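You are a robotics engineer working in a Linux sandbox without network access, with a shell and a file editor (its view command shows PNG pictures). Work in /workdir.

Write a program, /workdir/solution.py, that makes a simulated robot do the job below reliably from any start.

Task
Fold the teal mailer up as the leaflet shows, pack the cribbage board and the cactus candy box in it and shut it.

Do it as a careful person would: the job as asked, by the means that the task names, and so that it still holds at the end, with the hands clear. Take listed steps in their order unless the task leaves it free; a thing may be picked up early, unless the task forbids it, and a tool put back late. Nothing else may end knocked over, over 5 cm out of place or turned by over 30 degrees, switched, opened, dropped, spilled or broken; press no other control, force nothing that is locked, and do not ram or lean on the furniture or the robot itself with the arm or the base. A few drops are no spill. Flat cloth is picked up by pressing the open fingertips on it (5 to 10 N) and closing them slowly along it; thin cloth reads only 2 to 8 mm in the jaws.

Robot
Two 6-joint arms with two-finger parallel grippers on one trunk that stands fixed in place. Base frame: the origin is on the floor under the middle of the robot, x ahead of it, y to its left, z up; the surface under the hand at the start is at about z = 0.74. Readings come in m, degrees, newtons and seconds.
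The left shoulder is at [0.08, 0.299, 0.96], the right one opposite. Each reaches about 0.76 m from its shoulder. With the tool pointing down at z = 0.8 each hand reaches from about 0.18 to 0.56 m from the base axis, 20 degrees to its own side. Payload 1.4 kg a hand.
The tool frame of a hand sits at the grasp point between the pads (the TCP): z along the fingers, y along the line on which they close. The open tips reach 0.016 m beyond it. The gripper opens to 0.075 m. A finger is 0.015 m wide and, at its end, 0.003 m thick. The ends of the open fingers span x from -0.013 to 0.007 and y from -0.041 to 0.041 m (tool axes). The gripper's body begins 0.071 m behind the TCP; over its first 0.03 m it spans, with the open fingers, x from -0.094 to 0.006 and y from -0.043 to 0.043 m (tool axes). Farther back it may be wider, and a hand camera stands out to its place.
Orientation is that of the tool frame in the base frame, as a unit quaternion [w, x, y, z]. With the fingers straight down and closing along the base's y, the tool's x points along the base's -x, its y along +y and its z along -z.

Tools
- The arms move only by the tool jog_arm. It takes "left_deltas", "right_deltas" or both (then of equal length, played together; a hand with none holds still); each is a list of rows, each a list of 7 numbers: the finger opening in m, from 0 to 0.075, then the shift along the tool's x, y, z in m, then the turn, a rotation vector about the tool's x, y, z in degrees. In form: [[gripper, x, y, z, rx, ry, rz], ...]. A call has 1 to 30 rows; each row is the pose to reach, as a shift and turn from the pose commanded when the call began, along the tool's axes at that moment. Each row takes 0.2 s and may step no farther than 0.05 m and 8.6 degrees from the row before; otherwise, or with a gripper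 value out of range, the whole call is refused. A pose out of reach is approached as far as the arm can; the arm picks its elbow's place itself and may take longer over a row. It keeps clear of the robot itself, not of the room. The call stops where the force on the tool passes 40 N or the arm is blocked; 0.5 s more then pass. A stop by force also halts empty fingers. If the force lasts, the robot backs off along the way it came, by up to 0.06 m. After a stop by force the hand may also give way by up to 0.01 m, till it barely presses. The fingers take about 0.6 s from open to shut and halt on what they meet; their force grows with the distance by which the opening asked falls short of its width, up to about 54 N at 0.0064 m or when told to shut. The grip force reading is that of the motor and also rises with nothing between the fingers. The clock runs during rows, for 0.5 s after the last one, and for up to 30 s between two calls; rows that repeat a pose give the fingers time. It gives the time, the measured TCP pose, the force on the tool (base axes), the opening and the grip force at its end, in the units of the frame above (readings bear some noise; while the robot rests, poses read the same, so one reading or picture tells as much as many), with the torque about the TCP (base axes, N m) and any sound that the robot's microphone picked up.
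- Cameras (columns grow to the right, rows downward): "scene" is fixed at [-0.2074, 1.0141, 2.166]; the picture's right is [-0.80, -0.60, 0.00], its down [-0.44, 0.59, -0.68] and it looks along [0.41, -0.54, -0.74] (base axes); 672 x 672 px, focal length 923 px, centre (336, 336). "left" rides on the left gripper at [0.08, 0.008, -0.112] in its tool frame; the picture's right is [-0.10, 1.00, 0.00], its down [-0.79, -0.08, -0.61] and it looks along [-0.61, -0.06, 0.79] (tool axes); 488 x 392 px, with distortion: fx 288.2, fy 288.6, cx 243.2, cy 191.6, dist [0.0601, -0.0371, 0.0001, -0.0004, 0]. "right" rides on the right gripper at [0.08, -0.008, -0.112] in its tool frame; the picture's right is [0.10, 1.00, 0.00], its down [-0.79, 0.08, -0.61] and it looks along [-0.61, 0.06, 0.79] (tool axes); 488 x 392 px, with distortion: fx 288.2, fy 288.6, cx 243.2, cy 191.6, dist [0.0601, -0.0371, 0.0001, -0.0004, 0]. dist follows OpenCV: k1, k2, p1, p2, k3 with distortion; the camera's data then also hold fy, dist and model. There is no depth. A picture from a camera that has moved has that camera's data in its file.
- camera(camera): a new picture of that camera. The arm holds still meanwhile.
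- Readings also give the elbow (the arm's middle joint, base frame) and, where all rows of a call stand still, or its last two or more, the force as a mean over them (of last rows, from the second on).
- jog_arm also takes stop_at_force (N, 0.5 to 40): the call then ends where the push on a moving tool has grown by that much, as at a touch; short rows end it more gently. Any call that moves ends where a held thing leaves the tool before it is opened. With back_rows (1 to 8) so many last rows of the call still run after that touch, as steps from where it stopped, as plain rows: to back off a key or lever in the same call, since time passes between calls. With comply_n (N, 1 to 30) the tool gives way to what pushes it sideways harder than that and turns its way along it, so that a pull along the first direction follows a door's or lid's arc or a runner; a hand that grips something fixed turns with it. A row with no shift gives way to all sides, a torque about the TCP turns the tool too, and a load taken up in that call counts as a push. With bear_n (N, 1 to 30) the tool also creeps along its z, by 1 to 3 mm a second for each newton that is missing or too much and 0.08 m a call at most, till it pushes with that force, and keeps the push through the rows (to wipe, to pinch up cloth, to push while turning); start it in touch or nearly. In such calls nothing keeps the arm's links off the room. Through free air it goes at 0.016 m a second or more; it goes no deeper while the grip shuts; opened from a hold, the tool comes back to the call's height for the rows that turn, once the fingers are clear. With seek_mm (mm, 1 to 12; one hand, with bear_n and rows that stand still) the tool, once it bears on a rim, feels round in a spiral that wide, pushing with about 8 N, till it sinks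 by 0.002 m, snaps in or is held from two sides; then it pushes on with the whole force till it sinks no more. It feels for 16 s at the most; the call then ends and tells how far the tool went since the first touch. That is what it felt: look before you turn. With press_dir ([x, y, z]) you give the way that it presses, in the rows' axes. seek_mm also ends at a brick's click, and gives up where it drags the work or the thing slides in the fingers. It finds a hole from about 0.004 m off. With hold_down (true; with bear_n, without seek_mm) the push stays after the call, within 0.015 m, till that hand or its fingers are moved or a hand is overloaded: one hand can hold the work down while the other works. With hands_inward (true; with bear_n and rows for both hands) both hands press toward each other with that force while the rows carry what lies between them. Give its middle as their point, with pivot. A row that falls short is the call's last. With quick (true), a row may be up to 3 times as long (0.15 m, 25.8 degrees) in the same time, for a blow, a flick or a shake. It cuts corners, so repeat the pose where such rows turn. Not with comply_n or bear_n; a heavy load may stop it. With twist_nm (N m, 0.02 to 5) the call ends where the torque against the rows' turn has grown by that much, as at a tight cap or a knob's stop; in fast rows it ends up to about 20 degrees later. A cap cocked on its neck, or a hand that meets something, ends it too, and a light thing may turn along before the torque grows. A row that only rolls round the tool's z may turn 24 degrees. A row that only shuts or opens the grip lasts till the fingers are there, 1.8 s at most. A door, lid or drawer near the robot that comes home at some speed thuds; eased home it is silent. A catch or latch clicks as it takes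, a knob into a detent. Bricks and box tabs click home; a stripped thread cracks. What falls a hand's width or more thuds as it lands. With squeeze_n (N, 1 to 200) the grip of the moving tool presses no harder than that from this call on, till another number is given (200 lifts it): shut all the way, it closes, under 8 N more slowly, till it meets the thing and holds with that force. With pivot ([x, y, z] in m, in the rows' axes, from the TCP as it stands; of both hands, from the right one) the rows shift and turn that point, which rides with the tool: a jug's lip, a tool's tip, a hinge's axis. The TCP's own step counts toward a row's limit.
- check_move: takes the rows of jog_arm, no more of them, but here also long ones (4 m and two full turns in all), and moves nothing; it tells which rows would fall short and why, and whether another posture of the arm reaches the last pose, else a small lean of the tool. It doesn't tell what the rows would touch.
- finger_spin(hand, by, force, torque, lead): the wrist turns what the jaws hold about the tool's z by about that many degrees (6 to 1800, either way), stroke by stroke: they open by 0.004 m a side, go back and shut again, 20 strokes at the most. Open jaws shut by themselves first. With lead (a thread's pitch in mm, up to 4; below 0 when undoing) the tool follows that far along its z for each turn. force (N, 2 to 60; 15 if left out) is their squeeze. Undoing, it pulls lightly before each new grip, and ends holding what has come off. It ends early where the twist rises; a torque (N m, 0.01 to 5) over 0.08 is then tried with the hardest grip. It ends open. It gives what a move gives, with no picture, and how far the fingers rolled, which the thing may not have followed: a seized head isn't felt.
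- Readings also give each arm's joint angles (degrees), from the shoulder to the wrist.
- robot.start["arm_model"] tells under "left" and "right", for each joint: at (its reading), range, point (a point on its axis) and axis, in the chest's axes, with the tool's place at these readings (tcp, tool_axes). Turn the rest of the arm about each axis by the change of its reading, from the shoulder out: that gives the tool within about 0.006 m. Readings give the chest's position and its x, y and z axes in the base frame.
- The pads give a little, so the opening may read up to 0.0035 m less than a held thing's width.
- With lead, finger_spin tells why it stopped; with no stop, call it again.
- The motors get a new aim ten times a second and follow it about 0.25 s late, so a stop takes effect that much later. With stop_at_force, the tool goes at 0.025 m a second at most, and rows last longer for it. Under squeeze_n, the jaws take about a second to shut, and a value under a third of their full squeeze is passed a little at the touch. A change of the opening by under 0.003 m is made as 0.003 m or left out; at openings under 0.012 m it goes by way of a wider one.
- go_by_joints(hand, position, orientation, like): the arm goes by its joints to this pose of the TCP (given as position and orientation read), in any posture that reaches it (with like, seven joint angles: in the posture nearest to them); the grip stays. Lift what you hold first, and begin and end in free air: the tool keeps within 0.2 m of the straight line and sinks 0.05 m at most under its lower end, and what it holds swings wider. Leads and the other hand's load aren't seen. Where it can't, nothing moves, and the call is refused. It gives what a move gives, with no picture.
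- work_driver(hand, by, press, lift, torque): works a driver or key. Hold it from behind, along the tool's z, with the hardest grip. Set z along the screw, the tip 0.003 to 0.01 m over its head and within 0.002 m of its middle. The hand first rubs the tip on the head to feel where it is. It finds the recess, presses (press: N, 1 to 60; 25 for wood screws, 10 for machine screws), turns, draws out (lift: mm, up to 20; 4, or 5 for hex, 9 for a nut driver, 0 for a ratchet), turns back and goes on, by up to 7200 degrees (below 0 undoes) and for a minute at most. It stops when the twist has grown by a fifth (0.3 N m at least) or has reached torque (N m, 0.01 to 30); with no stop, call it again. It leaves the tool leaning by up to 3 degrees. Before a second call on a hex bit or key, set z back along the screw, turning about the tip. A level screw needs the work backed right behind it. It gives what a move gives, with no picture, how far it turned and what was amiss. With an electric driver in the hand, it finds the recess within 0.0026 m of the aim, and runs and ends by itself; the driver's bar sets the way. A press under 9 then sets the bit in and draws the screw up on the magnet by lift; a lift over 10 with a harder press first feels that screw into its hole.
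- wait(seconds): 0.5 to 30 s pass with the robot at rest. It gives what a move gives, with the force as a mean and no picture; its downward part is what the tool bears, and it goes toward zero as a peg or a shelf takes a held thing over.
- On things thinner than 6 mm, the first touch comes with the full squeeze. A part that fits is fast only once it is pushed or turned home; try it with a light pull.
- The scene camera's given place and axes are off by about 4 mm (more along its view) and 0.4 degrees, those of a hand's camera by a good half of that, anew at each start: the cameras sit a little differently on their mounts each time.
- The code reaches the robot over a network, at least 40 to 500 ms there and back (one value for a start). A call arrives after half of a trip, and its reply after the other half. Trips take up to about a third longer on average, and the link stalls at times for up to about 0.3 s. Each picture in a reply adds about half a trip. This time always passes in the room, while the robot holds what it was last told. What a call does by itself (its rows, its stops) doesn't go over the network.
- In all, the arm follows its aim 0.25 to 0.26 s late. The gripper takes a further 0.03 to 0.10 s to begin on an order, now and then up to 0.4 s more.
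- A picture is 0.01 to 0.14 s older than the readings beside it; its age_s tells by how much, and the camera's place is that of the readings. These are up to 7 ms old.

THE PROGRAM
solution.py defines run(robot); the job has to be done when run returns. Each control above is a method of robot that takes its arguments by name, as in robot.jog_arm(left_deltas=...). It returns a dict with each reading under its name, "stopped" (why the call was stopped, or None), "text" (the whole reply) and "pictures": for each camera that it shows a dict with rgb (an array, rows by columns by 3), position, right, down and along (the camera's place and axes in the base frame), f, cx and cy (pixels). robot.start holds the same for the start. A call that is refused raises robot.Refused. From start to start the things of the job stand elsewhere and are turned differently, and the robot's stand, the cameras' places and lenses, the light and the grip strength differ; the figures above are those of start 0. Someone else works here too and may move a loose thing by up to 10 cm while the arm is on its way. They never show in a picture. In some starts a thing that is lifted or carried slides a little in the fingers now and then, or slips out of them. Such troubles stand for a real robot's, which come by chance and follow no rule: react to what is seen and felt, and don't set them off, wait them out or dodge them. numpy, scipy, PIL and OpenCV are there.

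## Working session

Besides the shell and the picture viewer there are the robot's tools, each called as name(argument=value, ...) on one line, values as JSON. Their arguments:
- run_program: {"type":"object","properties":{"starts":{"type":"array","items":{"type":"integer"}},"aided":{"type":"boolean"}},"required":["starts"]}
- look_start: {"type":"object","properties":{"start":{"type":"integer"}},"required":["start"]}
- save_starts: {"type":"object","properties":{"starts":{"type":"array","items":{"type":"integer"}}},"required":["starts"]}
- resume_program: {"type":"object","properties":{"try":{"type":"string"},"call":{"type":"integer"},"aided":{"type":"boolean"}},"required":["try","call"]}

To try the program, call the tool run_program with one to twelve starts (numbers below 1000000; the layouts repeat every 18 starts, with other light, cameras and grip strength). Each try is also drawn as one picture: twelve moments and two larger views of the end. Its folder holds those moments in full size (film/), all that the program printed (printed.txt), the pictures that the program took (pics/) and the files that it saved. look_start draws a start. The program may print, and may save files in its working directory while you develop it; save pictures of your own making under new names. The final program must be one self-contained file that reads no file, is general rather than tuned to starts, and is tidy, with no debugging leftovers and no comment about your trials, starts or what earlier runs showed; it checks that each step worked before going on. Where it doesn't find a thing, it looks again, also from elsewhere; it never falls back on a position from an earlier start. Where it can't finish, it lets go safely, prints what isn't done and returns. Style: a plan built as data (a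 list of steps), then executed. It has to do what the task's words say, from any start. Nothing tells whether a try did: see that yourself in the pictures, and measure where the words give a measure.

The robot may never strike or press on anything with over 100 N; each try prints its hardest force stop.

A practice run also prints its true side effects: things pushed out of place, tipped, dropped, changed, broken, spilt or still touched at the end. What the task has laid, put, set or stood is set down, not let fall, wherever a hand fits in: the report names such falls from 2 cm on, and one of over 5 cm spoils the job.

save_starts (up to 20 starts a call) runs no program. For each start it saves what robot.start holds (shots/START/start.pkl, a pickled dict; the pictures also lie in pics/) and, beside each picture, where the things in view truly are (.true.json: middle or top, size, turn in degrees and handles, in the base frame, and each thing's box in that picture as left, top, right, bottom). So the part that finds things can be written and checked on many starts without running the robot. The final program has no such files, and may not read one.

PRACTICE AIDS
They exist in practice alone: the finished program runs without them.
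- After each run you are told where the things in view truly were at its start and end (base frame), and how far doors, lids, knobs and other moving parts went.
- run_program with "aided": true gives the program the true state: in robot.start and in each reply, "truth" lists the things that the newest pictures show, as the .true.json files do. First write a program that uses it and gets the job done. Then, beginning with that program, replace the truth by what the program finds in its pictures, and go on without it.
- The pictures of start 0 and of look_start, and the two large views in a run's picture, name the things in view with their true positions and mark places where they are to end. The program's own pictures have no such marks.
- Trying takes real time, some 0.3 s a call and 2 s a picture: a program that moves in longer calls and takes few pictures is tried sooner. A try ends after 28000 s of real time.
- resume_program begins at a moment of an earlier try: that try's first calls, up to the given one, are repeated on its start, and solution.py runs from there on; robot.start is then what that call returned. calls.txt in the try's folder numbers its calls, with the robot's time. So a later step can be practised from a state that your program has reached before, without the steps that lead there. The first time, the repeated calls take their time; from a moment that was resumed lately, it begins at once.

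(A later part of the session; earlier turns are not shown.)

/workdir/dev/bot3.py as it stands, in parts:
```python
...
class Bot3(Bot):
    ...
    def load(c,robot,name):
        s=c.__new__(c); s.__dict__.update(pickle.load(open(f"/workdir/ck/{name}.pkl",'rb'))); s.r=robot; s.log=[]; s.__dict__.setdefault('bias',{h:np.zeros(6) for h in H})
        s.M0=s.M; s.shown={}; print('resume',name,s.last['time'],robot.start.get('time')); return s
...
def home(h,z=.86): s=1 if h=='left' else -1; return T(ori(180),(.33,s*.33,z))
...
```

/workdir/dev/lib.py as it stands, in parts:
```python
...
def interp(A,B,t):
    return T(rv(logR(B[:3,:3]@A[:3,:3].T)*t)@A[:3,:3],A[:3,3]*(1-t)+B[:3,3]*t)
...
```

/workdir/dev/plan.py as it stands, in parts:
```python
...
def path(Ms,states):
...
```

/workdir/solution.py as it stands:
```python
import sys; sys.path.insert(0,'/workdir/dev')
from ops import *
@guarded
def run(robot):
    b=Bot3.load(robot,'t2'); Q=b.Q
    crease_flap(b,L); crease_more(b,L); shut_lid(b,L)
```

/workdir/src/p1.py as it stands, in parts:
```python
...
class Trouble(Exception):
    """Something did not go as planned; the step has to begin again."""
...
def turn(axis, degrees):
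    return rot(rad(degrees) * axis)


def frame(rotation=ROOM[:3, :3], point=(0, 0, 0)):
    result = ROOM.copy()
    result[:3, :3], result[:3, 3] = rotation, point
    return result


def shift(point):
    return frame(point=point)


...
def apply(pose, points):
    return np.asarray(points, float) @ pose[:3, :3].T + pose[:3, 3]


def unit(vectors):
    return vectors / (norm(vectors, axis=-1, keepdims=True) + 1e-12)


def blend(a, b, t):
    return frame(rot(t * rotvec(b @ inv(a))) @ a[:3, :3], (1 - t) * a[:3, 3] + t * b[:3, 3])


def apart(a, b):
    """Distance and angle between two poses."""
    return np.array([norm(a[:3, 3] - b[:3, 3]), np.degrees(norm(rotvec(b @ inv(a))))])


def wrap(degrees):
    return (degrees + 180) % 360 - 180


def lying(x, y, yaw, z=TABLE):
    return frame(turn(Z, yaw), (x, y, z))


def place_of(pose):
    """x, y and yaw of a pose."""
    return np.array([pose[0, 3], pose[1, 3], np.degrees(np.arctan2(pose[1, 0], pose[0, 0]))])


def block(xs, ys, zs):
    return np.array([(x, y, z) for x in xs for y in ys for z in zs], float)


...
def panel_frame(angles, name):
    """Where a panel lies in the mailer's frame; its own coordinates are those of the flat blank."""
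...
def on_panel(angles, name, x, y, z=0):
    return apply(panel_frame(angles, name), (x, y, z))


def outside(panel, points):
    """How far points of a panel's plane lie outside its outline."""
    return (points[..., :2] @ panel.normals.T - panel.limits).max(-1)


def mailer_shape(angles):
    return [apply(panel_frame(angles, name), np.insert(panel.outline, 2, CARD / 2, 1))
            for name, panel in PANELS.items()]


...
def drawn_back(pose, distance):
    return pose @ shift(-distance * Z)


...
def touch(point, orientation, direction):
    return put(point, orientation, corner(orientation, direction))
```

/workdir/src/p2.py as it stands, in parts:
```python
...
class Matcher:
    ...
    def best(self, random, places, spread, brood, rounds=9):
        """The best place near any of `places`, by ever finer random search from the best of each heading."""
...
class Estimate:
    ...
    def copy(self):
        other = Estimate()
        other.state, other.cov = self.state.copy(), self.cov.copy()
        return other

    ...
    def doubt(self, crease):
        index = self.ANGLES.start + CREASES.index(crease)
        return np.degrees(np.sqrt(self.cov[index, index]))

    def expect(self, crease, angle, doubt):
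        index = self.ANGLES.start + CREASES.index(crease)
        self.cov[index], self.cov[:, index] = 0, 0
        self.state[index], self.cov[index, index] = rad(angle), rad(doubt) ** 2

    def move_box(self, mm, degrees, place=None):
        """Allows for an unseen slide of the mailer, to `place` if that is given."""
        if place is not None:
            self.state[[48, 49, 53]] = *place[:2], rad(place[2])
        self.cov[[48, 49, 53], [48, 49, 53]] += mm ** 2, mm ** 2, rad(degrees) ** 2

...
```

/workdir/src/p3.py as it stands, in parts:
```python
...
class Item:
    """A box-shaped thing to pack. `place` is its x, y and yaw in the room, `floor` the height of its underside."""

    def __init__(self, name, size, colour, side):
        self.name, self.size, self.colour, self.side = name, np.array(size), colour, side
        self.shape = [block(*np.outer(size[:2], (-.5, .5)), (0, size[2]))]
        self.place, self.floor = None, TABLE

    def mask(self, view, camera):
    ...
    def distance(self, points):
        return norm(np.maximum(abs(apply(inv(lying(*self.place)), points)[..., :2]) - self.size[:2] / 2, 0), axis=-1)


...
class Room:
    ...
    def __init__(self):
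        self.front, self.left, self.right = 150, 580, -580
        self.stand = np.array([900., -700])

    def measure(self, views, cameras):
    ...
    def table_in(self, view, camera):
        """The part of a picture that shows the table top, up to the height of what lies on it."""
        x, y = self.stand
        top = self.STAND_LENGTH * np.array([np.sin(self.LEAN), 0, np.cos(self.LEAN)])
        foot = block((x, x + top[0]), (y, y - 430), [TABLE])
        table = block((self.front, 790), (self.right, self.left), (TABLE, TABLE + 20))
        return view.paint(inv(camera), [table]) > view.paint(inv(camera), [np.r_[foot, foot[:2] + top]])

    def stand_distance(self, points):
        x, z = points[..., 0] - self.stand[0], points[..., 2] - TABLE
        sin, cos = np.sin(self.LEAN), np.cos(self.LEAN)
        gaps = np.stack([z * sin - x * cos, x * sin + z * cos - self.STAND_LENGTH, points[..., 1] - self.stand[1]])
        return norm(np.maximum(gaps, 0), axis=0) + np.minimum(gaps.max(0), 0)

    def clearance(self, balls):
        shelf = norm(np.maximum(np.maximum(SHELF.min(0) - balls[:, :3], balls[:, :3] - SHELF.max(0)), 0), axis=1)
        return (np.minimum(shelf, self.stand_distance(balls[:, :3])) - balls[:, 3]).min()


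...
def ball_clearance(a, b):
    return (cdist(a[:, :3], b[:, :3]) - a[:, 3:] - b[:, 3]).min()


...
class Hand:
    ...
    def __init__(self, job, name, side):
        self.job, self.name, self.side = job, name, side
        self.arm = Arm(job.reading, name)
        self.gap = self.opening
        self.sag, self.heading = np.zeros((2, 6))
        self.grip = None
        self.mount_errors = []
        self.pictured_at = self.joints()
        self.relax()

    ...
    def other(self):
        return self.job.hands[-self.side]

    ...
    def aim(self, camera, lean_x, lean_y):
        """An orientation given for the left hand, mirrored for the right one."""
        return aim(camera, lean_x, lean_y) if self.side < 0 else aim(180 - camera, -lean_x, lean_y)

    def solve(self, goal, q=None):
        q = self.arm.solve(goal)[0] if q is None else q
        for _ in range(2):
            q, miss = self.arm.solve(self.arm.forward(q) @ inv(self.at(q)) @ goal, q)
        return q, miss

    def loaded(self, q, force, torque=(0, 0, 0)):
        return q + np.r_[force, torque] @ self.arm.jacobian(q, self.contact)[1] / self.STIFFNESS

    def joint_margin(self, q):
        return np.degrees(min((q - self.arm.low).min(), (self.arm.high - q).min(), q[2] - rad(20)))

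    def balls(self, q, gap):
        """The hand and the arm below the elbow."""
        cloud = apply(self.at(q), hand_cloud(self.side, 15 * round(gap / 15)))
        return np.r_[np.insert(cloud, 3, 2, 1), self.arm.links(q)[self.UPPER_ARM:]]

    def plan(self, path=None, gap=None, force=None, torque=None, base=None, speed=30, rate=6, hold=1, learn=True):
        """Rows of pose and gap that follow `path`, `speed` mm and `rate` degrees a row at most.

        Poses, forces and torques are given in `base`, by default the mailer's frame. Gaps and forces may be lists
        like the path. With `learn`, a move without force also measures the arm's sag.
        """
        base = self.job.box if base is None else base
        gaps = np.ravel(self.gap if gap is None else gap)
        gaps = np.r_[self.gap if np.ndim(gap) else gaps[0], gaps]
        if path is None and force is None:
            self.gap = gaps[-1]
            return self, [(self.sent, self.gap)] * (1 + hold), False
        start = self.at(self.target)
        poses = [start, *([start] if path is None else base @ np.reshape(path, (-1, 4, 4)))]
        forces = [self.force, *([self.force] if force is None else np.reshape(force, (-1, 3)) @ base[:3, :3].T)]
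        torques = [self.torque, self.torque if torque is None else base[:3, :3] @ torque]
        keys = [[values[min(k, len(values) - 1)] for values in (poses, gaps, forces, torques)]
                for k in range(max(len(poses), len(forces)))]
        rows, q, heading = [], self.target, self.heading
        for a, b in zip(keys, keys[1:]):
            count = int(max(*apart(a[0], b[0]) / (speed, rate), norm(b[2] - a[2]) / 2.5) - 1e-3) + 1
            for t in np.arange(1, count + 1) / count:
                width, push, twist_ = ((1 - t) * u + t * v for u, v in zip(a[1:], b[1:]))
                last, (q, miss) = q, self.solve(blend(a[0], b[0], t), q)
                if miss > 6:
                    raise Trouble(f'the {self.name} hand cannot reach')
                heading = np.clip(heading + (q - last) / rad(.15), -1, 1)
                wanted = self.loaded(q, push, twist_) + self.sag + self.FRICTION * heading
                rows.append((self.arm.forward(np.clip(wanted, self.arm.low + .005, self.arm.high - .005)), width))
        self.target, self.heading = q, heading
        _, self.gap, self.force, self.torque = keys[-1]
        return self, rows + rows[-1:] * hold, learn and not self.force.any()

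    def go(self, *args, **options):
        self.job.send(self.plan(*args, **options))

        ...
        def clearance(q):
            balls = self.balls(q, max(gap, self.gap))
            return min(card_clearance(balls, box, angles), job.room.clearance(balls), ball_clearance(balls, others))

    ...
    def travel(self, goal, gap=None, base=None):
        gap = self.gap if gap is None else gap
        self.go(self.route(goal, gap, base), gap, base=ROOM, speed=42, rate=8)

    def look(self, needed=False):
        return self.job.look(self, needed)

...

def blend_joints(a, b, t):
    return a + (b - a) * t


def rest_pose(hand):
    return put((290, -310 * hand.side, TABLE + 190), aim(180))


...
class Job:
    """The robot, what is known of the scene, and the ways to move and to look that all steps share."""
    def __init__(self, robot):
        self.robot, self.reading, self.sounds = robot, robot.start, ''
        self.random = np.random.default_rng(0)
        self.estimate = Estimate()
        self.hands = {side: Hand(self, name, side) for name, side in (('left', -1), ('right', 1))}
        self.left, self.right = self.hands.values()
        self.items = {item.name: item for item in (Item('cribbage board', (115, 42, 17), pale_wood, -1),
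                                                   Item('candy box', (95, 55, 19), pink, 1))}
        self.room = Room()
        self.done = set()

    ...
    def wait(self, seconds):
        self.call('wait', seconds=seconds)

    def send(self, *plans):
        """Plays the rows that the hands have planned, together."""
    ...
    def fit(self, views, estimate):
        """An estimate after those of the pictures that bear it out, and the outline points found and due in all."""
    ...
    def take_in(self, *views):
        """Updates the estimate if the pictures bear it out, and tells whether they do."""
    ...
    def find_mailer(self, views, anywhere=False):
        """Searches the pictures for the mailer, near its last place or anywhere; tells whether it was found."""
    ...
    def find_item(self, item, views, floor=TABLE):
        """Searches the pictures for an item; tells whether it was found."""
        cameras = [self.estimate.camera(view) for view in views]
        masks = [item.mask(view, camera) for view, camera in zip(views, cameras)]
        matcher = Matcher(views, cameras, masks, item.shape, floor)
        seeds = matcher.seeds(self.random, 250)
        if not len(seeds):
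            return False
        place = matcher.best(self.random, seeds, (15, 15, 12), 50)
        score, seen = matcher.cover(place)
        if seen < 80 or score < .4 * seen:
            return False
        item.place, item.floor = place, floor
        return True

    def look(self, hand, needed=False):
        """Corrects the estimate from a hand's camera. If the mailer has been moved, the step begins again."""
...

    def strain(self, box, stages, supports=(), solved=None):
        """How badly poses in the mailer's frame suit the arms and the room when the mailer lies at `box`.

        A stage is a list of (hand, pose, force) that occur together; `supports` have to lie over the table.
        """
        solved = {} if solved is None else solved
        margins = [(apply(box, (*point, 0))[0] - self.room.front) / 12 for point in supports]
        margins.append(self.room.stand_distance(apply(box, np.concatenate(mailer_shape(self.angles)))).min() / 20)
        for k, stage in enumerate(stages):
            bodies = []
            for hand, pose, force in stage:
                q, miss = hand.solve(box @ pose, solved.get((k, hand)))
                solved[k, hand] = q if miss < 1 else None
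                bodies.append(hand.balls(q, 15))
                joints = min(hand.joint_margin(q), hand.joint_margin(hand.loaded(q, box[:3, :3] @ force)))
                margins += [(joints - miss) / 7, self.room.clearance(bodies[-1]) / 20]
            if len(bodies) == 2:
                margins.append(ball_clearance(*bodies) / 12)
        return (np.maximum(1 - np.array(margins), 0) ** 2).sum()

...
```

```bash
cd /workdir && python3 - <<'E'
import re
s=open('src/p3.py').read()
s=s.replace('''    def __init__(self, name, size, colour, side):
        self.name, self.size, self.colour, self.side = name, np.array(size), colour, side
        self.shape = [block(*np.outer(size[:2], (-.5, .5)), (0, size[2]))]
        self.place, self.floor = None, TABLE
''','''    def __init__(self, name, size, colour):
        self.name, self.size, self.colour = name, np.array(size), colour
        self.shape = [block(*np.outer(size[:2], (-.5, .5)), (0, size[2]))]
        self.place, self.floor, self.packed = None, TABLE, False

    @property
    def pose(self):
        return lying(*self.place, self.floor)

    @property
    def side(self):
        return -1 if self.place[1] > 0 else 1
''')
s=s.replace("pale_wood, -1),\n                                                   Item('candy box', (95, 55, 19), pink, 1))}","pale_wood),\n                                                   Item('candy box', (95, 55, 19), pink))}")
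s=s.replace("learn and not self.force.any()","learn and not self.force.any() and not self.grip")
s=s.replace('''        item.place, item.floor = place, floor
''','''        if item.place is not None:
            place[2] = item.place[2] + wrap(2 * (place[2] - item.place[2])) / 2
        item.place, item.floor = place, floor
''')
a=s.index("    def strain(self, box")
s=s[:a]+'''    def inspect(self, hands, *outcomes):
        """Adopts the outcome, a dict of crease: (angle, doubt), that new pictures bear out best.

        The first outcome is the likeliest.
        """
        views, results = [self.view(hand) for hand in hands], []
        for outcome in outcomes:
            estimate = self.estimate.copy()
            for crease, belief in outcome.items():
                estimate.expect(crease, *belief)
            fitted, found, due = self.fit(views, estimate)
            results.append((2 * found - due + 8 * (not results), estimate, fitted))
        _, self.estimate, _ = max(results, key=lambda result: result[0])
        if not self.take_in(*views) and not self.find_mailer(views):
            raise Trouble('the mailer does not look as it should')

    def strain(self, base, stages, solved=None):
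        """How badly poses suit the arms and the room. A stage is a list of (hand, pose, force) that occur together."""
        solved, margins = {} if solved is None else solved, []
        for k, stage in enumerate(stages):
            bodies = []
            for hand, pose, force in stage:
                q, miss = hand.solve(base @ pose, solved.get((k, hand)))
                solved[k, hand] = q if miss < 1 else None
                bodies.append(hand.balls(q, 15))
                joints = min(hand.joint_margin(q), hand.joint_margin(hand.loaded(q, base[:3, :3] @ force)))
                margins += [(joints - miss) / 7, self.room.clearance(bodies[-1]) / 20]
            if len(bodies) == 2:
                margins.append(ball_clearance(*bodies) / 12)
        return shortfall(margins)

    def best_place(self, usual, stages, supports=()):
        """The mailer's x, y and yaw, near the usual ones, that suit those stages and have `supports` on the table."""
        scale, solved, shape = np.array([50, 50, 15]), {}, np.concatenate(mailer_shape(self.angles))

        def cost(step):
            box = lying(*usual + scale * step)
            margins = [(apply(box, (*point, 0))[0] - self.room.front) / 15 for point in supports]
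            margins.append(self.room.stand_distance(apply(box, shape)).min() / 20)
            return self.strain(box, stages, solved) + shortfall(margins) + .15 * step @ step

        options = dict(initial_simplex=np.r_[[0 * X], .5 * np.eye(3)], xatol=.08, fatol=.02, maxfev=70)
        return usual + scale * minimize(cost, np.zeros(3), method='Nelder-Mead', options=options).x
'''
s=s.replace('''def blend_joints(a, b, t):''','''def shortfall(margins):
    return (np.maximum(1 - np.array(margins), 0) ** 2).sum()


def blend_joints(a, b, t):''')
open('src/p3.py','w').write(s)
E
cat > src/p4.py <<'E'


# ------------------------------------------------------------------------------------------------- finding the things

NO_FORCE = np.zeros(3)
ASIDE = 335


def rest(hand):
    hand.travel(rest_pose(hand), base=ROOM)


def outlooks(hand):
    """Poses from which a hand's camera sees its half of the table."""
    return [put((x, -310 * hand.side, TABLE + 190), aim(-camera * hand.side))
            for x, camera in ((330, 110), (290, 180), (420, 180), (330, 250), (330, 65))]


def look_around(job, search, hands):
    """Takes pictures from more and more places until `search` finds in them what it seeks."""
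    views = []
    for stops in zip(*map(outlooks, hands)):
        for hand, pose in zip(hands, stops):
            hand.travel(pose, base=ROOM)
        views += [job.view(hand) for hand in (*hands, None)]
        if search(views):
            return True
    return False


def survey(job):
    """Finds the mailer, the table's edges, the leaflet's stand and the items."""
    first = [job.view(hand) for hand in (None, job.left, job.right)]
    job.find_mailer(first, anywhere=True)

    def search(views):
        if len(views) < 6 or not (job.take_in(*views) or job.find_mailer(views, anywhere=True)):
            return False
        views = first + views
        cameras = [job.estimate.camera(view) for view in views]
        job.room.measure(views, cameras)
        for view, camera in zip(views, cameras):
            view.table = job.room.table_in(view, camera)
        return all([job.find_item(item, views) for item in job.items.values()])

    if look_around(job, search, (job.left, job.right)):
        job.done.add('survey')


def seek(job, item):
    """Finds an item that is no longer where it was."""
    hands = job.hands[item.side], job.hands[-item.side]
    if not job.find_item(item, [job.view(hand) for hand in (*hands, None)]):
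        if not look_around(job, lambda views: job.find_item(item, views), hands):
            raise Trouble(f'the {item.name} is not to be seen')


# ---------------------------------------------------------------------------------------------------- moving the items

def best_grasp(job, item, leans, targets=()):
    """The strain and the pose, in the item's frame, of the best way to take it across its width."""
    hand, results = job.hands[item.side], []
    for heading in (0, 180):
        for lean in leans:
            pose = lying(0, 0, heading, 0) @ put((max(lean - 20, 0), 0, 3 + abs(lean) / 8), aim(0, lean))
            stages = [[(hand, drawn_back(pose, back), NO_FORCE)] for back in (0, 80)]
            strain = sum(job.strain(base, stages) for base in (item.pose, *targets))
            results.append((strain + (lean / 60) ** 2, pose))
    return min(results, key=lambda result: result[0])


def approach(job, item, choose):
    """Brings a hand near the pose that `choose` gives in the item's frame and makes sure that the item is there."""
    for _ in range(4):
        hand, pose, before = job.hands[item.side], choose(), item.pose
        hand.travel(drawn_back(pose, 85), 75, before)
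        if not job.find_item(item, [job.view(hand)], item.floor):
            seek(job, item)
        elif (apart(before, item.pose) < (25, 15)).all():
            return hand, pose
    raise Trouble(f'the {item.name} is not where it seemed to be')


def check_held(hand, item):
    if abs(hand.opening - item.size[1]) > 5:
        hand.load = None
        hand.go(gap=75)
        hand.go(shift(70 * Z) @ hand.goal(ROOM), base=ROOM)
        seek(hand.job, item)
        raise Trouble(f'the {item.name} is not in the hand')


def pick_up(job, item, choose):
    """Takes an item; returns the hand and its pose in the item's frame."""
    hand, grasp = approach(job, item, choose)
    hand.go([drawn_back(grasp, 45), drawn_back(grasp, 25)], base=item.pose)
    hand.go(grasp, base=item.pose, speed=10, learn=False)
    hand.go(gap=item.size[1] - 10, hold=4)
    check_held(hand, item)
    hand.load = item, grasp
    hand.go(shift(35 * Z) @ grasp, base=item.pose, speed=15)
    check_held(hand, item)
    return hand, grasp


def set_down(hand, pose):
    """Lowers the item in the hand to that pose in the room and lets go."""
    item, grasp = hand.load
    hand.go(shift(12 * Z) @ pose @ grasp, base=ROOM, speed=20)
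    check_held(hand, item)
    hand.go(shift(-2 * Z) @ pose @ grasp, base=ROOM, speed=5, learn=False)
    hand.go(gap=item.size[1] + 9, hold=3)
    item.place, item.floor, hand.load = place_of(pose), pose[2, 3], None
    hand.go(drawn_back(pose @ grasp, 85), base=ROOM)


def pull_in(job, item):
    """Draws an item that lies too far off to be grasped nearer, with a fingertip on its top."""
    def choose():
        hand = job.hands[item.side]
        inward = unit(apply(inv(item.pose), hand.arm.points[0]) * (1, 1, 0))
        spot = np.r_[np.clip(inward[:2] * (150, 8), (-35, -8), (35, 8)), item.size[2]]
        camera = np.degrees(np.arctan2(inward[1], inward[0]))
        aims = [aim(camera + way, *lean * inward[:2]) for lean in (30, 38, 45, 52, 57) for way in (-90, 90)]
        return min((touch(spot, each, -Z) for each in aims),
                   key=lambda pose: job.strain(item.pose, [[(hand, pose, -6 * Z)]]) + .3 * pose[2, 2])

    hand, pose = approach(job, item, choose)
    pose = item.pose @ pose
    way = unit((np.array([380, -430 * hand.side, 0]) - pose[:3, 3]) * (1, 1, 0))
    hand.contact = np.zeros(3)
    hand.go(shift(15 * Z) @ pose, 0, base=ROOM, hold=3)
    hand.go(pose, force=-6 * Z, base=ROOM, speed=5)
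    hand.go([pose, shift(150 * way) @ pose], force=3 * way - 6 * Z, base=ROOM, speed=12)
    hand.go(force=-3 * Z, base=ROOM, hold=0)
    hand.go(shift(60 * Z) @ hand.at(), force=NO_FORCE, base=ROOM)
    item.place[:2] += 150 * way[:2]
    seek(job, item)


def parking_place(job, item):
    """A free place beside the room that the mailer needs."""
    room, side = job.room, item.side
    rim = block(*np.outer(item.size[:2] + (0, 40), (-.5, 0, .5)), [0])
    others = [other for other in job.items.values() if other is not item]

    def cost(place):
        points = apply(lying(*place), rim)
        blank = apply(job.box, np.insert(OUTLINE[::2, 1:3], 2, 0, 1))
        margins = [points[:, 0].min() - room.front, room.left - points[:, 1].max(), points[:, 1].min() - room.right,
                   abs(points[:, 1]).min() - ASIDE + 20, room.stand_distance(points).min() - 60,
                   cdist(points, blank).min(), *(other.distance(points).min() for other in others)]
        return shortfall(np.array(margins) / 25) + norm((place - (340, -410 * side, 0)) / (400, 400, 200)) ** 2

    return min(block(range(300, 470, 20), -side * np.arange(370, 520, 15), (0, -30, 30)), key=cost)


def is_aside(job, item):
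    if item.packed or item.place is None:
        return item.packed
    return abs(apply(item.pose, item.shape[0])[:, 1]).min() > ASIDE and best_grasp(job, item, (0, -8, 8))[0] < .3


def put_aside(job, item):
    leans = (0, -8, 8, -16, 16, -24, 24, 33, 42)
    if best_grasp(job, item, leans)[0] > 1.5:
        return pull_in(job, item)
    place = parking_place(job, item)
    targets = [lying(*place[:2], place[2] + heading) for heading in (0, 180)]
    hand, grasp = pick_up(job, item, lambda: best_grasp(job, item, leans)[1])
    target = min(targets, key=lambda pose: job.strain(pose, [[(hand, drawn_back(grasp, 80), NO_FORCE)]]) +
                 job.strain(pose, [[(hand, grasp, NO_FORCE)]]) + apart(pose, item.pose)[1] / 1000)
    hand.travel(shift(35 * Z) @ grasp, base=target)
    set_down(hand, target)
    if not job.find_item(item, [job.view(hand)]):
        seek(job, item)


def pack(job, item):
    """Lays an item in the middle of the mailer, on what is in it already."""
    release(job)
    if best_grasp(job, item, (0, -8, 8))[0] > 1:
        return put_aside(job, item)
    floor = CARD + sum(other.size[2] for other in job.items.values() if other.packed)
    hand, grasp = pick_up(job, item, lambda: best_grasp(job, item, (0, -8, 8))[1])
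    tilt = frame(turn(X, 9), (0, 3, floor + item.size[1] / 2 * np.sin(rad(9))))
    inside = min((tilt @ lying(0, 0, heading, 0) for heading in (0, 180)),
                 key=lambda pose: -hand.side * (pose @ grasp)[0, 0])
    hand.go(shift(100 * Z) @ grasp, base=item.pose)
    hand.travel(shift((hand.side * 150, -35, 105 - floor)) @ inside @ grasp)
    check_held(hand, item)
    hand.look()
    hand.go(shift((0, -13, 90 - floor)) @ inside @ grasp)
    set_down(hand, job.box @ inside)
    hand.go(gap=75)
    if not job.find_item(item, [job.view(hand)], TABLE + floor):
        seek(job, item)
    item.packed = (abs(apply(inv(job.box) @ item.pose, item.shape[0])[:, :2]) < (85, 56)).all()
    hand.go(shift((hand.side * 150, -35, 20)) @ hand.goal())
    rest(hand)


# ------------------------------------------------------------------------------------------------- sliding the blank

def blank_way(job, goal):
    """Places through which the blank can slide to `goal` without meeting the stand or the items."""
    start, rim = place_of(job.box), np.insert(OUTLINE[::3, 1:3], 2, 0, 1)
    goal = np.r_[goal[:2], start[2] + wrap(goal[2] - start[2])]

    def way(via):
        return np.concatenate([np.linspace(a, b, 2 + int((abs(b - a) / (15, 15, 5)).max()))[1:]
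                               for a, b in ((start, via), (via, goal))])

    def cost(places):
        points = np.array([apply(lying(*place), rim) for place in places])
        gaps = [job.room.stand_distance(points) - 10, *(item.distance(points) for item in job.items.values())]
        astray = places[:, 0] - np.clip(places[:, 0], min(start[0], goal[0]) - 20, max(start[0], 460))
        return len(places) + 20 * sum(shortfall(gap.min(1) / 20) for gap in gaps) + astray @ astray / 200

    detours = job.random.normal(0, (50, 50, abs(goal[2] - start[2]) / 2), (80, 3)) * np.linspace(0, 1.5, 80)[:, None]
    return np.r_[[start], min(map(way, (start + goal) / 2 + detours), key=cost)]


def sliding_spots(job, way):
    """The spots of the blank on which the two hands can press for most of the way, and that part of the way."""
    grid = block(range(-195, 200, 26), range(-39, 260, 26), [CARD])
    spots = grid[np.min([outside(panel, grid) for name, panel in PANELS.items() if 'front' not in name], 0) < -12]
    tracks = np.array([apply(lying(*place), spots) for place in way])
    free = (tracks[..., 0] > max(job.room.front + 25, 250)) & (job.room.stand_distance(tracks) > 110)
    left, right = (free & (abs(norm((tracks - hand.arm.points[0])[..., :2], axis=2) - 350) < 130)
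                   for hand in (job.left, job.right))
    fits = left[:, :, None] & right[:, None] & (tracks[:, :, None, 1] - tracks[:, None, :, 1] > 190)
    counts = np.cumprod(fits, 0).sum(0)
    balance = np.minimum(cdist(spots, spots), 280) - norm(spots[:, None] + spots - 80 * Y, axis=2) / 2
    pair = np.unravel_index((counts + balance / 300).argmax(), counts.shape)
    if counts[pair] < 2:
        raise Trouble('the blank is out of reach')
    return dict(zip((job.left, job.right), spots[list(pair)])), way[:counts[pair]]


def slide_blank(job):
    """Slides the blank with two fingertips toward the place where its front wall is lifted."""
    spots, way = sliding_spots(job, blank_way(job, pinch_place(job)))

    def at(hand, place, height=0):
        return put(apply(lying(*place), spots[hand] + height * Z), aim(180 + 10 * hand.side))

    def pushes(hand):
        steps = np.diff([at(hand, place)[:3, 3] for place in way], axis=0)
        return np.r_[steps[:1], steps] / np.maximum(norm(np.r_[steps[:1], steps], axis=1), 3)[:, None] * 3.6 - 6 * Z

    for hand in spots:
        if hand.gap:
            rest(hand)
    for hand in spots:
        hand.contact = np.zeros(3)
        hand.travel(at(hand, way[0], 50), 0, ROOM)
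    for hand in spots:
        hand.look(needed=True)
    way = way + np.outer(np.linspace(1, 0, len(way)), (place_of(job.box) - way[0] + 180) % 360 - 180)
    job.send(*(hand.plan(at(hand, way[0], 5), base=ROOM) for hand in spots))
    job.send(*(hand.plan(at(hand, way[0]), force=-6 * Z, base=ROOM, speed=5) for hand in spots))
    spots = {hand: np.r_[hand.point()[:2], CARD] for hand in spots}
    job.send(*(hand.plan([at(hand, place) for place in way], force=pushes(hand), base=ROOM, speed=100, rows=2)
               for hand in spots))
    job.send(*(hand.plan(hand.at(), force=-6 * Z, base=ROOM, hold=0) for hand in spots))
    was, now = (np.array(points)[:, :2] @ (1, 1j) for points in
                (list(spots.values()), [hand.at()[:3, 3] for hand in spots]))
    spin = unit(np.diff(now) / np.diff(was))[0]
    middle = now.mean() - spin * was.mean()
    job.estimate.move_box(10, 4, (middle.real, middle.imag, np.angle(spin, deg=True)))
    job.send(*(hand.plan(shift(70 * Z) @ hand.at(), force=NO_FORCE, base=ROOM) for hand in spots))
    for hand in spots:
        hand.look(needed=True)


# ------------------------------------------------------------------------------------------------- holding the mailer

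class Grip(namedtuple('Grip', 'crease x height lean camera')):
    """A way to hold the mailer, by a wall or its ear, with the fingers on its faces."""

    def at(self, angle):
        """The hand's pose when the wall stands at that angle."""
        way = 1 if self.crease == 'back' else -1
        hinge = frame(turn(X, way * (angle - 90)), (0, way * HALF_WIDTH, CARD / 2))
        return hinge @ put((self.x, 0, self.height), aim(self.camera, self.lean))


def wall_grip(side, x, height, lean):
    return Grip('front', side * x, height, side * lean, 90 - 90 * side)


def ear_grip(side):
    return Grip('back', side * 109, 37, side * 30, 90 + 90 * side)


def take_hold(hand, grip):
    job = hand.job

    def angle():
        return np.clip(job.angles[grip.crease] + 6 * (grip.crease == 'back'), 58, 90)

    hand.contact = np.zeros(3)
    hand.travel(drawn_back(grip.at(angle()), 65), 30)
    hand.look(needed=True)
    hand.go(drawn_back(grip.at(angle()), 50))
    hand.go(grip.at(angle()), speed=18)
    hand.go(gap=0, hold=3)
    hand.grip, hand.bend = grip, angle()
    if not 1 < hand.opening < 4.5:
        raise Trouble(f'the {hand.name} hand has missed the {grip.crease} wall')


def bent(hand, angle):
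    """The pose in which a hand has the wall that it holds at that angle."""
    return hand.grip.at(angle) @ inv(hand.grip.at(hand.bend)) @ hand.goal()


def carry(hand, place):
    """Slides the mailer to a place by the wall in the hand, which ends upright."""
    job, start = hand.job, hand.job.box
    end = lying(*place, start[2, 3])
    if hand.force.any():
        hand.go(force=NO_FORCE, hold=0)
    hand.go([blend(start, end, t) @ bent(hand, (1 - t) * hand.bend + t * 90) for t in (.25, .5, .75, 1)],
            base=ROOM, speed=14, rate=4)
    hand.bend = 90
    job.estimate.move_box(6, 3, place)
    job.estimate.expect(hand.grip.crease, 90, 4)
    hand.look()


def let_go(hand):
    job, crease = hand.job, hand.grip.crease
    if hand.force.any():
        hand.go(force=NO_FORCE, hold=0)
    hand.go(gap=30, hold=2)
    hand.grip = None
    hand.go(drawn_back(hand.goal(), 70))
    job.estimate.move_box(3, 1.5)
    job.estimate.expect(crease, *((89, 3) if job.done & {'left side', 'right side'} else (80, 8)))


def release(job, stages=(), usual=(350, 20, -90)):
    """Leaves the mailer standing free at a place that suits those stages."""
    for hand in job.hands.values():
        if hand.grip:
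            carry(hand, job.best_place(usual, [[(hand, hand.goal(), NO_FORCE)], *stages], [(0, -HALF_WIDTH)]))
            let_go(hand)
            hand.look()
            rest(hand)


def station(holder, grip, usual, keys, supports=(), force=-5 * Z):
    """Has one hand hold the mailer down at a place that suits the other hand's key poses and forces."""
    job, held = holder.job, (holder, grip.at(90), force)
    if holder.grip != grip:
        release(job, [[held], [(holder, drawn_back(grip.at(80), 65), NO_FORCE)]])
        take_hold(holder, grip)
    stages = [[held, (holder.other, *key)] for key in keys]
    carry(holder, job.best_place(usual, stages, [(0, -HALF_WIDTH), *supports]))
    holder.go(force=force, hold=0)


def tilted(pose, degrees):
    """A pose that rides with the mailer when that is tipped about the left or right edge of its base."""
    edge, tip = np.sign(degrees) * HALF_LENGTH * X, turn(Y, degrees)
    return frame(tip, edge - tip @ edge) @ pose


def pushing(angles, name, x, y, orientation, force):
    """The pose and the force with which the shut fingertips push on a spot of a panel's outer face."""
    normal = panel_frame(angles, name)[:3, 2]
    return touch(on_panel(angles, name, x, y), orientation, normal), force * normal


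def lifting(angles, name, edge, inward, reach, orientation, force):
    """The same for fingers that lie under a panel's edge, their tips `reach` beyond it."""
    axes, along = panel_frame(angles, name)[:3, :3], orientation[:, 2]
    point = on_panel(angles, name, *edge) + reach * (along if along @ axes[:, 2] < 0 else axes @ inward)
    return touch(point, orientation, axes[:, 2]), force * axes[:, 2]


def follow(hand, keys, gap=None, **options):
    """Moves a hand through key poses, each with its force."""
    hand.go([pose for pose, _ in keys], gap, [force for _, force in keys], **options)


def outcomes(crease, expected, doubt, others):
    return [{crease: (expected, doubt)}, *({crease: (angle, 10)} for angle in others)]


# ----------------------------------------------------------------------------------------------- front and back wall

PINCH_X = -25


def heel(gap):
    """The outer face of the finger that stands on the base."""
    return (gap / 2 + 3) * Y


def on_heel(y, roll, gap, height=CARD, lean=0):
    return put((PINCH_X, y, height), aim(180, lean, roll), heel(gap))


def pinch_place(job):
    stages = [[(job.left, on_heel(-40, roll, 60), -19 * Z)] for roll in (-22, 0, 40)]
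    return job.best_place((378, 60, -66), stages, [(PINCH_X, -RIM - 8)])


def is_in_place(job):
    return job.angles['front'] > 45 or (apart(job.box, lying(*pinch_place(job), job.box[2, 3])) < (22, 7)).all()


def roll_up(hand, y, rolls, gaps, lean):
    """Rolls the hand about the finger on the base while the jaws close, so that the other finger lifts the wall."""
    hand.contact = heel(gaps[0])
    for part in np.linspace(0, 1, 7)[1:].reshape(3, 2):
        widths = np.interp(part, (0, 1), gaps)
        hand.go([on_heel(y - 4 * t, np.interp(t, (0, 1), rolls), width + 2, lean=lean * t)
                 for t, width in zip(part, widths)], widths, torque=-400 * X, rate=2.5)
    y = hand.point(heel(gaps[1] + 2))[1]
    hand.go(on_heel(y, rolls[1] - 22, gaps[1] + 2), force=-8 * Z, torque=NO_FORCE, hold=0)
    hand.go(on_heel(y + 2, rolls[1] - 22, 75), 75, hold=2)
    hand.go(on_heel(y + 4, 0, 75, CARD + 8), force=NO_FORCE)


def stand_on_base(hand, behind, force):
    y = behind + 3 - HALF_WIDTH
    hand.contact = heel(75)
    hand.go(on_heel(y, -1, 75, CARD + 4), 75)
    hand.go(on_heel(y, -1, 75), force=-force * Z, speed=5, hold=0)
    return y


def over_front_wall(job):
    """Brings the left hand over the front wall, unless it is there."""
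    hand, above = job.left, on_heel(-37, -1, 75, 30)
    if (apart(hand.goal(), above) > (35, 10)).any():
        if job.right.point()[0] < 200:
            rest(job.right)
        hand.travel(shift(30 * Z) @ above, 75)
        hand.look(needed=True)
        hand.go(above)
        hand.look(needed=True)
    return hand


def pinch_flat_wall(hand):
    """One finger pushes against the flat wall's edge, while the other stands on the base."""
    def at_edge(y, z):
        return put((PINCH_X, y - RIM, z), aim(180, 0, -4), hand.contact)

    hand.contact = -37.5 * Y
    hand.go(at_edge(-6, 5), 75)
    hand.look()
    hand.go(at_edge(-6, -1), force=-2 * Z, speed=5, hold=0)
    hand.go(at_edge(9, -1), force=(0, 2, -2), speed=5)
    y, hand.contact = hand.point(heel(75))[1], 28 * Y
    hand.go(on_heel(y, -2.3, 75), force=-19 * Z, hold=0)
    hand.go(force=(0, 5, -19), hold=0)
    hand.go(on_heel(y, -2.3, 75), 69, hold=2)
    roll_up(hand, y - 2, (-2.3, 28), (69, 61), 0)
    hand.job.estimate.move_box(0, 0, place_of(hand.job.box @ shift(6 * Y)))


def pinch_front_wall(job):
    """Lifts the front wall by its edge; each stroke leaves it standing a little higher."""
    hand = over_front_wall(job)
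    angle = job.angles['front']
    if angle < 5:
        pinch_flat_wall(hand)
    else:
        y, gap = stand_on_base(hand, 11, 18), WALL * np.cos(rad(angle)) + 6
        hand.go(force=(0, 3, -18), hold=0)
        hand.go(on_heel(y - 1, -1, gap + 2), gap, hold=3)
        roll_up(hand, y - 2, (0, 40), (gap, gap - 11), -8)
    job.estimate.move_box(4, 2)
    job.inspect((hand, job.right), {'front': (angle + 11, 9)})


def raise_front_wall(job):
    """Shuts the jaws on the slanting front wall, which turns it upright."""
    hand = over_front_wall(job)
    y, gap = stand_on_base(hand, 5, 15), WALL * np.cos(rad(job.angles['front'])) + 5
    hand.go(on_heel(y, -1, gap), gap, hold=2)
    for part in np.linspace(0, 1, 7)[1:].reshape(3, 2):
        hand.go([on_heel(4.5 - HALF_WIDTH, 2 + 8 * t, gap * (1 - t) + 3) for t in part], gap * (1 - part),
                speed=3, hold=2)
    crease, hand.contact = np.array([PINCH_X, -HALF_WIDTH, CARD / 2]), np.zeros(3)
    hand.go(put(crease, aim(180, 0, 21), 3 * Z), force=-10 * Z, torque=-400 * X, rate=2.5)
    hand.go(put(crease, aim(180), 3 * Z), force=-5 * Z, torque=NO_FORCE, rate=2.5)
    hand.go(gap=30, hold=3)
    hand.go(put(crease + 80 * Z, aim(180)), force=NO_FORCE)
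    job.estimate.move_box(8, 3, place_of(job.box @ shift(5 * Y)))
    job.inspect((hand, job.right), *outcomes('front', 58, 8, [35]))


def overbend(hand, grip, usual, top, stages, supports=(), **options):
    """Bends a wall far beyond upright and waits, so that it springs back no farther than nearly upright."""
    job = hand.job
    release(job)
    take_hold(hand, grip)
    stages = [*stages, *([(hand, grip.at(angle), NO_FORCE)] for angle in (90, top))]
    carry(hand, job.best_place(usual, stages, [(0, -HALF_WIDTH), *supports]))
    poses = [bent(hand, angle) for angle in (85, *np.linspace(90, top, 5)[1:])]
    hand.go(poses[1:], rate=4, **options)
    job.wait(12)
    hand.go(poses[-2::-1], force=NO_FORCE, torque=NO_FORCE, rate=4)
    let_go(hand)
    job.estimate.move_box(5, 3)
    job.inspect((hand, hand.other), *outcomes(grip.crease, 81, 6, [60]))


def back_wall_keys():
    """The left fingertip's way from under the tuck flap, down the lid, to the back wall's outer face."""
    keys = []
    for k, (back, lid, y, force) in enumerate([(25, 12, 0, .5), (42, 18, 0, .5), (58, 16, 195, 1), (70, 10, 150, 1),
                                               (80, 5, 103, 2.5), (102, 0, 103, 2.5)], 1):
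        angles, t = {'back': back, 'lid': lid}, min(1, k / 4)
        orientation = aim(290 - 28 * t, 6 * t - 57, 34 * t - 18)
        pose, push = (pushing(angles, 'lid' if y > RIM else 'back', -60, y, orientation, force) if y else
                      lifting(angles, 'flap', (-72.6, 224), X, 26, orientation, force))
        keys.append((shift(3 * Z) @ pose, push))
    return keys


def beside_flap(x, z, y=228):
    return touch((x, y, z), aim(290, -57, -18), -Z)


def back_wall_stages(job):
    keys = [(beside_flap(-110, 4), NO_FORCE), (beside_flap(-48, 4), NO_FORCE), *back_wall_keys()[1::2]]
    return [[(job.right, wall_grip(1, 30, 5, 0).at(90), -22 * Z), (job.left, *key)] for key in keys]


def set_front_wall(job):
    overbend(job.left, wall_grip(-1, 30, 19.5, 14), (375, 60, -68), 143, back_wall_stages(job), [(30, -HALF_WIDTH)],
             force=-2 * Z, torque=-150 * X)


def raise_back_wall(job):
    """One hand tips the blank, then presses its base down, while the other gets under the lid and sweeps it up."""
    left, right, keys = job.left, job.right, back_wall_keys()
    left.contact = np.zeros(3)
    left.travel(beside_flap(-190, 70, 215), 0)
    take_hold(right, wall_grip(1, 30, 22, 0))
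    carry(right, job.best_place((375, 60, -68), back_wall_stages(job), [(30, -HALF_WIDTH)]))
    left.look()
    held = right.goal()
    if job.angles['back'] < 15:
        job.send(right.plan(tilted(held, 11), rate=3), left.plan(beside_flap(-110, 30)))
        left.go([beside_flap(-95, 4), beside_flap(-48, 4)], speed=15)
        right.go(tilted(held, 1), rate=3)
    else:
        left.go([beside_flap(-110, 4), beside_flap(-48, 4)], speed=15)
    right.contact, right.grip = -18 * Y, None
    right.go(put((30, -33, 14), aim(0, 0, -2), right.contact), 30, hold=2)
    right.go(put((30, -33, CARD), aim(0, 0, -2), right.contact), speed=6, hold=0, learn=False)
    right.go(force=-22 * Z, hold=0)
    follow(left, keys, speed=15)
    job.wait(4)
    away = [frame(keys[-1][0][:3, :3], point) for point in ((-62, 76, 52), (-150, 135, 80))]
    left.go(away, force=NO_FORCE, speed=20)
    right.go([put(right.point() + step, aim(0, 0, -2)) for step in ((0, -4, 10), (0, -10, 85))], 40, NO_FORCE)
    job.estimate.move_box(6, 3)
    job.estimate.expect('front', 82, 6)
    job.estimate.expect('lid', 0, 2)
    job.inspect((right, left, None), *outcomes('back', 52, 8, [0, 25]))
    rest(right)


def set_back_wall(job):
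    overbend(job.left, ear_grip(-1), (380, 20, -90), 143, [])


# --------------------------------------------------------------------------------------------------- ears and wings

def between(angle, angles, values):
    return [np.interp(angle, angles, column) for column in np.transpose(values)]


def fold_in(hand, name, key, top, seconds):
    """Pushes an ear or a wing far beyond its place and waits there. `key` gives pose and force for each angle."""
    job, hand.contact = hand.job, np.zeros(3)
    start = min(job.angles[name], 60) - 20
    hand.travel(drawn_back(key(start)[0], 70), 0)
    hand.look(needed=True)
    hand.go([drawn_back(key(start)[0], 45), key(start)[0]], speed=20)
    job.estimate.expect(name, 60, 40)
    for part in np.array_split(np.linspace(start + 20, top, 10), 3):
        follow(hand, [key(angle) for angle in part], speed=10)
    job.wait(seconds)
    hand.go([key(angle)[0] for angle in (125, 100, 75)] + [drawn_back(key(70)[0], 70)], force=NO_FORCE, speed=15)
    job.inspect((hand, hand.other, None), *outcomes(name, 88, 7, [60, 30, 0]))
    rest(hand)


def holding(side):
    """The grip on the front wall with which the other hand keeps the mailer while that side is worked on."""
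    return wall_grip(-1, 55, 32, 33) if side > 0 else wall_grip(1, 40, 40, 35)


def fold_ear(job, side, wall):
    hand, way = job.hands[side], 1 if wall == 'back' else -1
    name = f'{hand.name} {wall} ear'
    aims = {'front': ((340, -10, -28), (320, -26, -10), (312, -36, -2)),
            'back': ((250, -54, 3), (280, -52, -7), (339, -26, -24))}[wall]
    usual = {'right back ear': (350, -40, -98), 'right front ear': (360, -30, -78),
             'left back ear': (380, 50, -92), 'left front ear': (380, 50, -100)}[name]

    def key(angle):
        return pushing({**job.angles, name: angle}, name, side * 119, way * (HALF_WIDTH + 22),
                       hand.aim(*between(angle, (-10, 65, 148), aims)), np.interp(angle, (0, 40, 140), (0, 1, 1.5)))

    station(hand.other, holding(side), usual, [key(angle) for angle in (-20, 65, 110, 148)])
    fold_in(hand, name, key, 148, 6)


def fold_wing(job, side):
    hand = job.hands[side]
    name, aims = f'{hand.name} wing', ((226, -35, -7), (264, -39, -15), (268, -42, -36))

    def key(angle):
        lid = np.interp(angle, (-5, 20, 45, 75, 110, 142), (0, 13, 21, 19, 6, -2))
        return pushing({'back': 90, 'lid': lid, name: angle}, name, side * 119, RIM + 58,
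                       hand.aim(*between(angle, (-20, 60, 150), aims)), np.interp(angle, (0, 40, 140), (0, 2.5, 3)))

    usual = (335, -85, -64) if side > 0 else (325, 79, -114)
    station(hand.other, wall_grip(-side, 40, 40, 35), usual, [key(angle) for angle in (-20, 60, 110, 150)])
    fold_in(hand, name, key, 150, 8)


# ------------------------------------------------------------------------------------------------------- the side walls

def side_angles(hand, outer, top, inner):
    return {f'{hand.name} outer': outer, f'{hand.name} top': top, f'{hand.name} inner': inner}


def roll_side(job, side):
    """Lifts a side flap with a fingertip, rolls it over the ears between the fingers and works its tab home."""
    hand, holder, wall = job.hands[side], job.hands[-side], f'{job.hands[side].name} inner'

    def under(x, z):
        return touch((side * x, -8, z), hand.aim(270, -52, 0), -Z)

    def lift(outer, bow):
        t = np.clip((outer - 30) / 60, 0, 1)
        return lifting(side_angles(hand, outer, bow, bow), wall, (side * 219.5, -8), -side * X, 25,
                       hand.aim(270, 17 * t - 52, -28 * t), .8)

    def roll(angle, lean):
        angles = side_angles(hand, 90, angle / 2, angle / 2)
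        pose = put(on_panel(angles, wall, side * 195, -3, -1.5), hand.aim(270, -lean, -32), side * 26.5 * Y)
        return pose, 1.5 * panel_frame(angles, wall)[:3, 2]

    def astride(x, z, lean, gap):
        return put((side * x, -3, z), hand.aim(270, -lean, -32), -side * gap / 2 * Y)

    lifts = [lift(*angles) for angles in ((15, 3), (30, 6), (45, 9), (60, 10), (75, 10), (90, 12))]
    keys = [(under(238, 4), NO_FORCE), lifts[2], lifts[5], roll(70, 33), (astride(84.5, 12, 0, 0), NO_FORCE)]
    grip, usual = (ear_grip(-1), (375, 50, -90)) if side > 0 else (holding(side), (380, 30, -95))
    station(holder, grip, usual, keys, [(side * 197, -8), (side * HALF_LENGTH, -20)])

    held, hand.contact = holder.goal(), np.zeros(3)
    hand.travel(under(250, 60), 0)
    hand.look(needed=True)
    job.send(holder.plan(tilted(held, -7 * side), force=NO_FORCE, rate=3), hand.plan(under(238, 20)))
    hand.go([under(235, 4), under(197, 4)], speed=15)
    holder.go(held, force=-5 * Z, rate=3)
    for crease in side_angles(hand, 0, 0, 0):
        job.estimate.expect(crease, 45, 30)
    follow(hand, lifts, speed=15)

    hand.contact = side * 26.5 * Y
    hand.go(roll(30, 35)[0], [50], speed=4, hold=2)
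    follow(hand, [roll(50, 35), roll(70, 33), roll(90, 25)], speed=10)
    for z, lean in ((40, 15), (28, 6), (20, 0)):
        hand.go(astride(90.5, z, lean, 50), force=-1.5 * Z, speed=10)
    hand.contact, job.sounds = np.zeros(3), ''
    for gaps in ((42, 34), (26, 18), (13,)):
        hand.go([astride(90.5, 20, 0, gap) for gap in gaps], gaps, NO_FORCE, speed=3, hold=3)
    hand.go(gap=9.5, hold=5)
    hand.go([astride(84.5, z, lean, 0) for z, lean in ((20, -4), (16, 4), (12, 0))], speed=3, rate=2)
    x = hand.point()[0] - 3 * side
    hand.go(gap=26, hold=2)
    hand.go(shift(75 * Z) @ hand.goal())
    for crease, angle in side_angles(hand, 90, 87, 92).items():
        job.estimate.expect(crease, angle, 4)
    if 'click' not in job.sounds:
        orientation = hand.aim(180, 0, -20)
        hand.travel(put((x, 0, 85), orientation), 0)
        hand.go(put((x, 0, 68), orientation), speed=6, hold=0, learn=False)
        hand.go(force=-10 * Z, hold=2)
        hand.go(put((x, 0, 100), orientation), force=NO_FORCE)
    if 'click' in job.sounds:
        job.done.add(f'{hand.name} side')
    rest(hand)
    job.inspect((hand, holder), {'front': (89, 3), 'back': (89, 3)})


# -------------------------------------------------------------------------------------------------------------- the lid

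def lid_angles(lid, flap):
    return {'back': 90, 'lid': lid, 'flap': flap}


def lid_aim(roll, lean):
    return turn(X, roll) @ aim(180, -lean)


def bearing(force, slant):
    """A force downward, slanted toward the back."""
    return -force * turn(X, slant) @ Z


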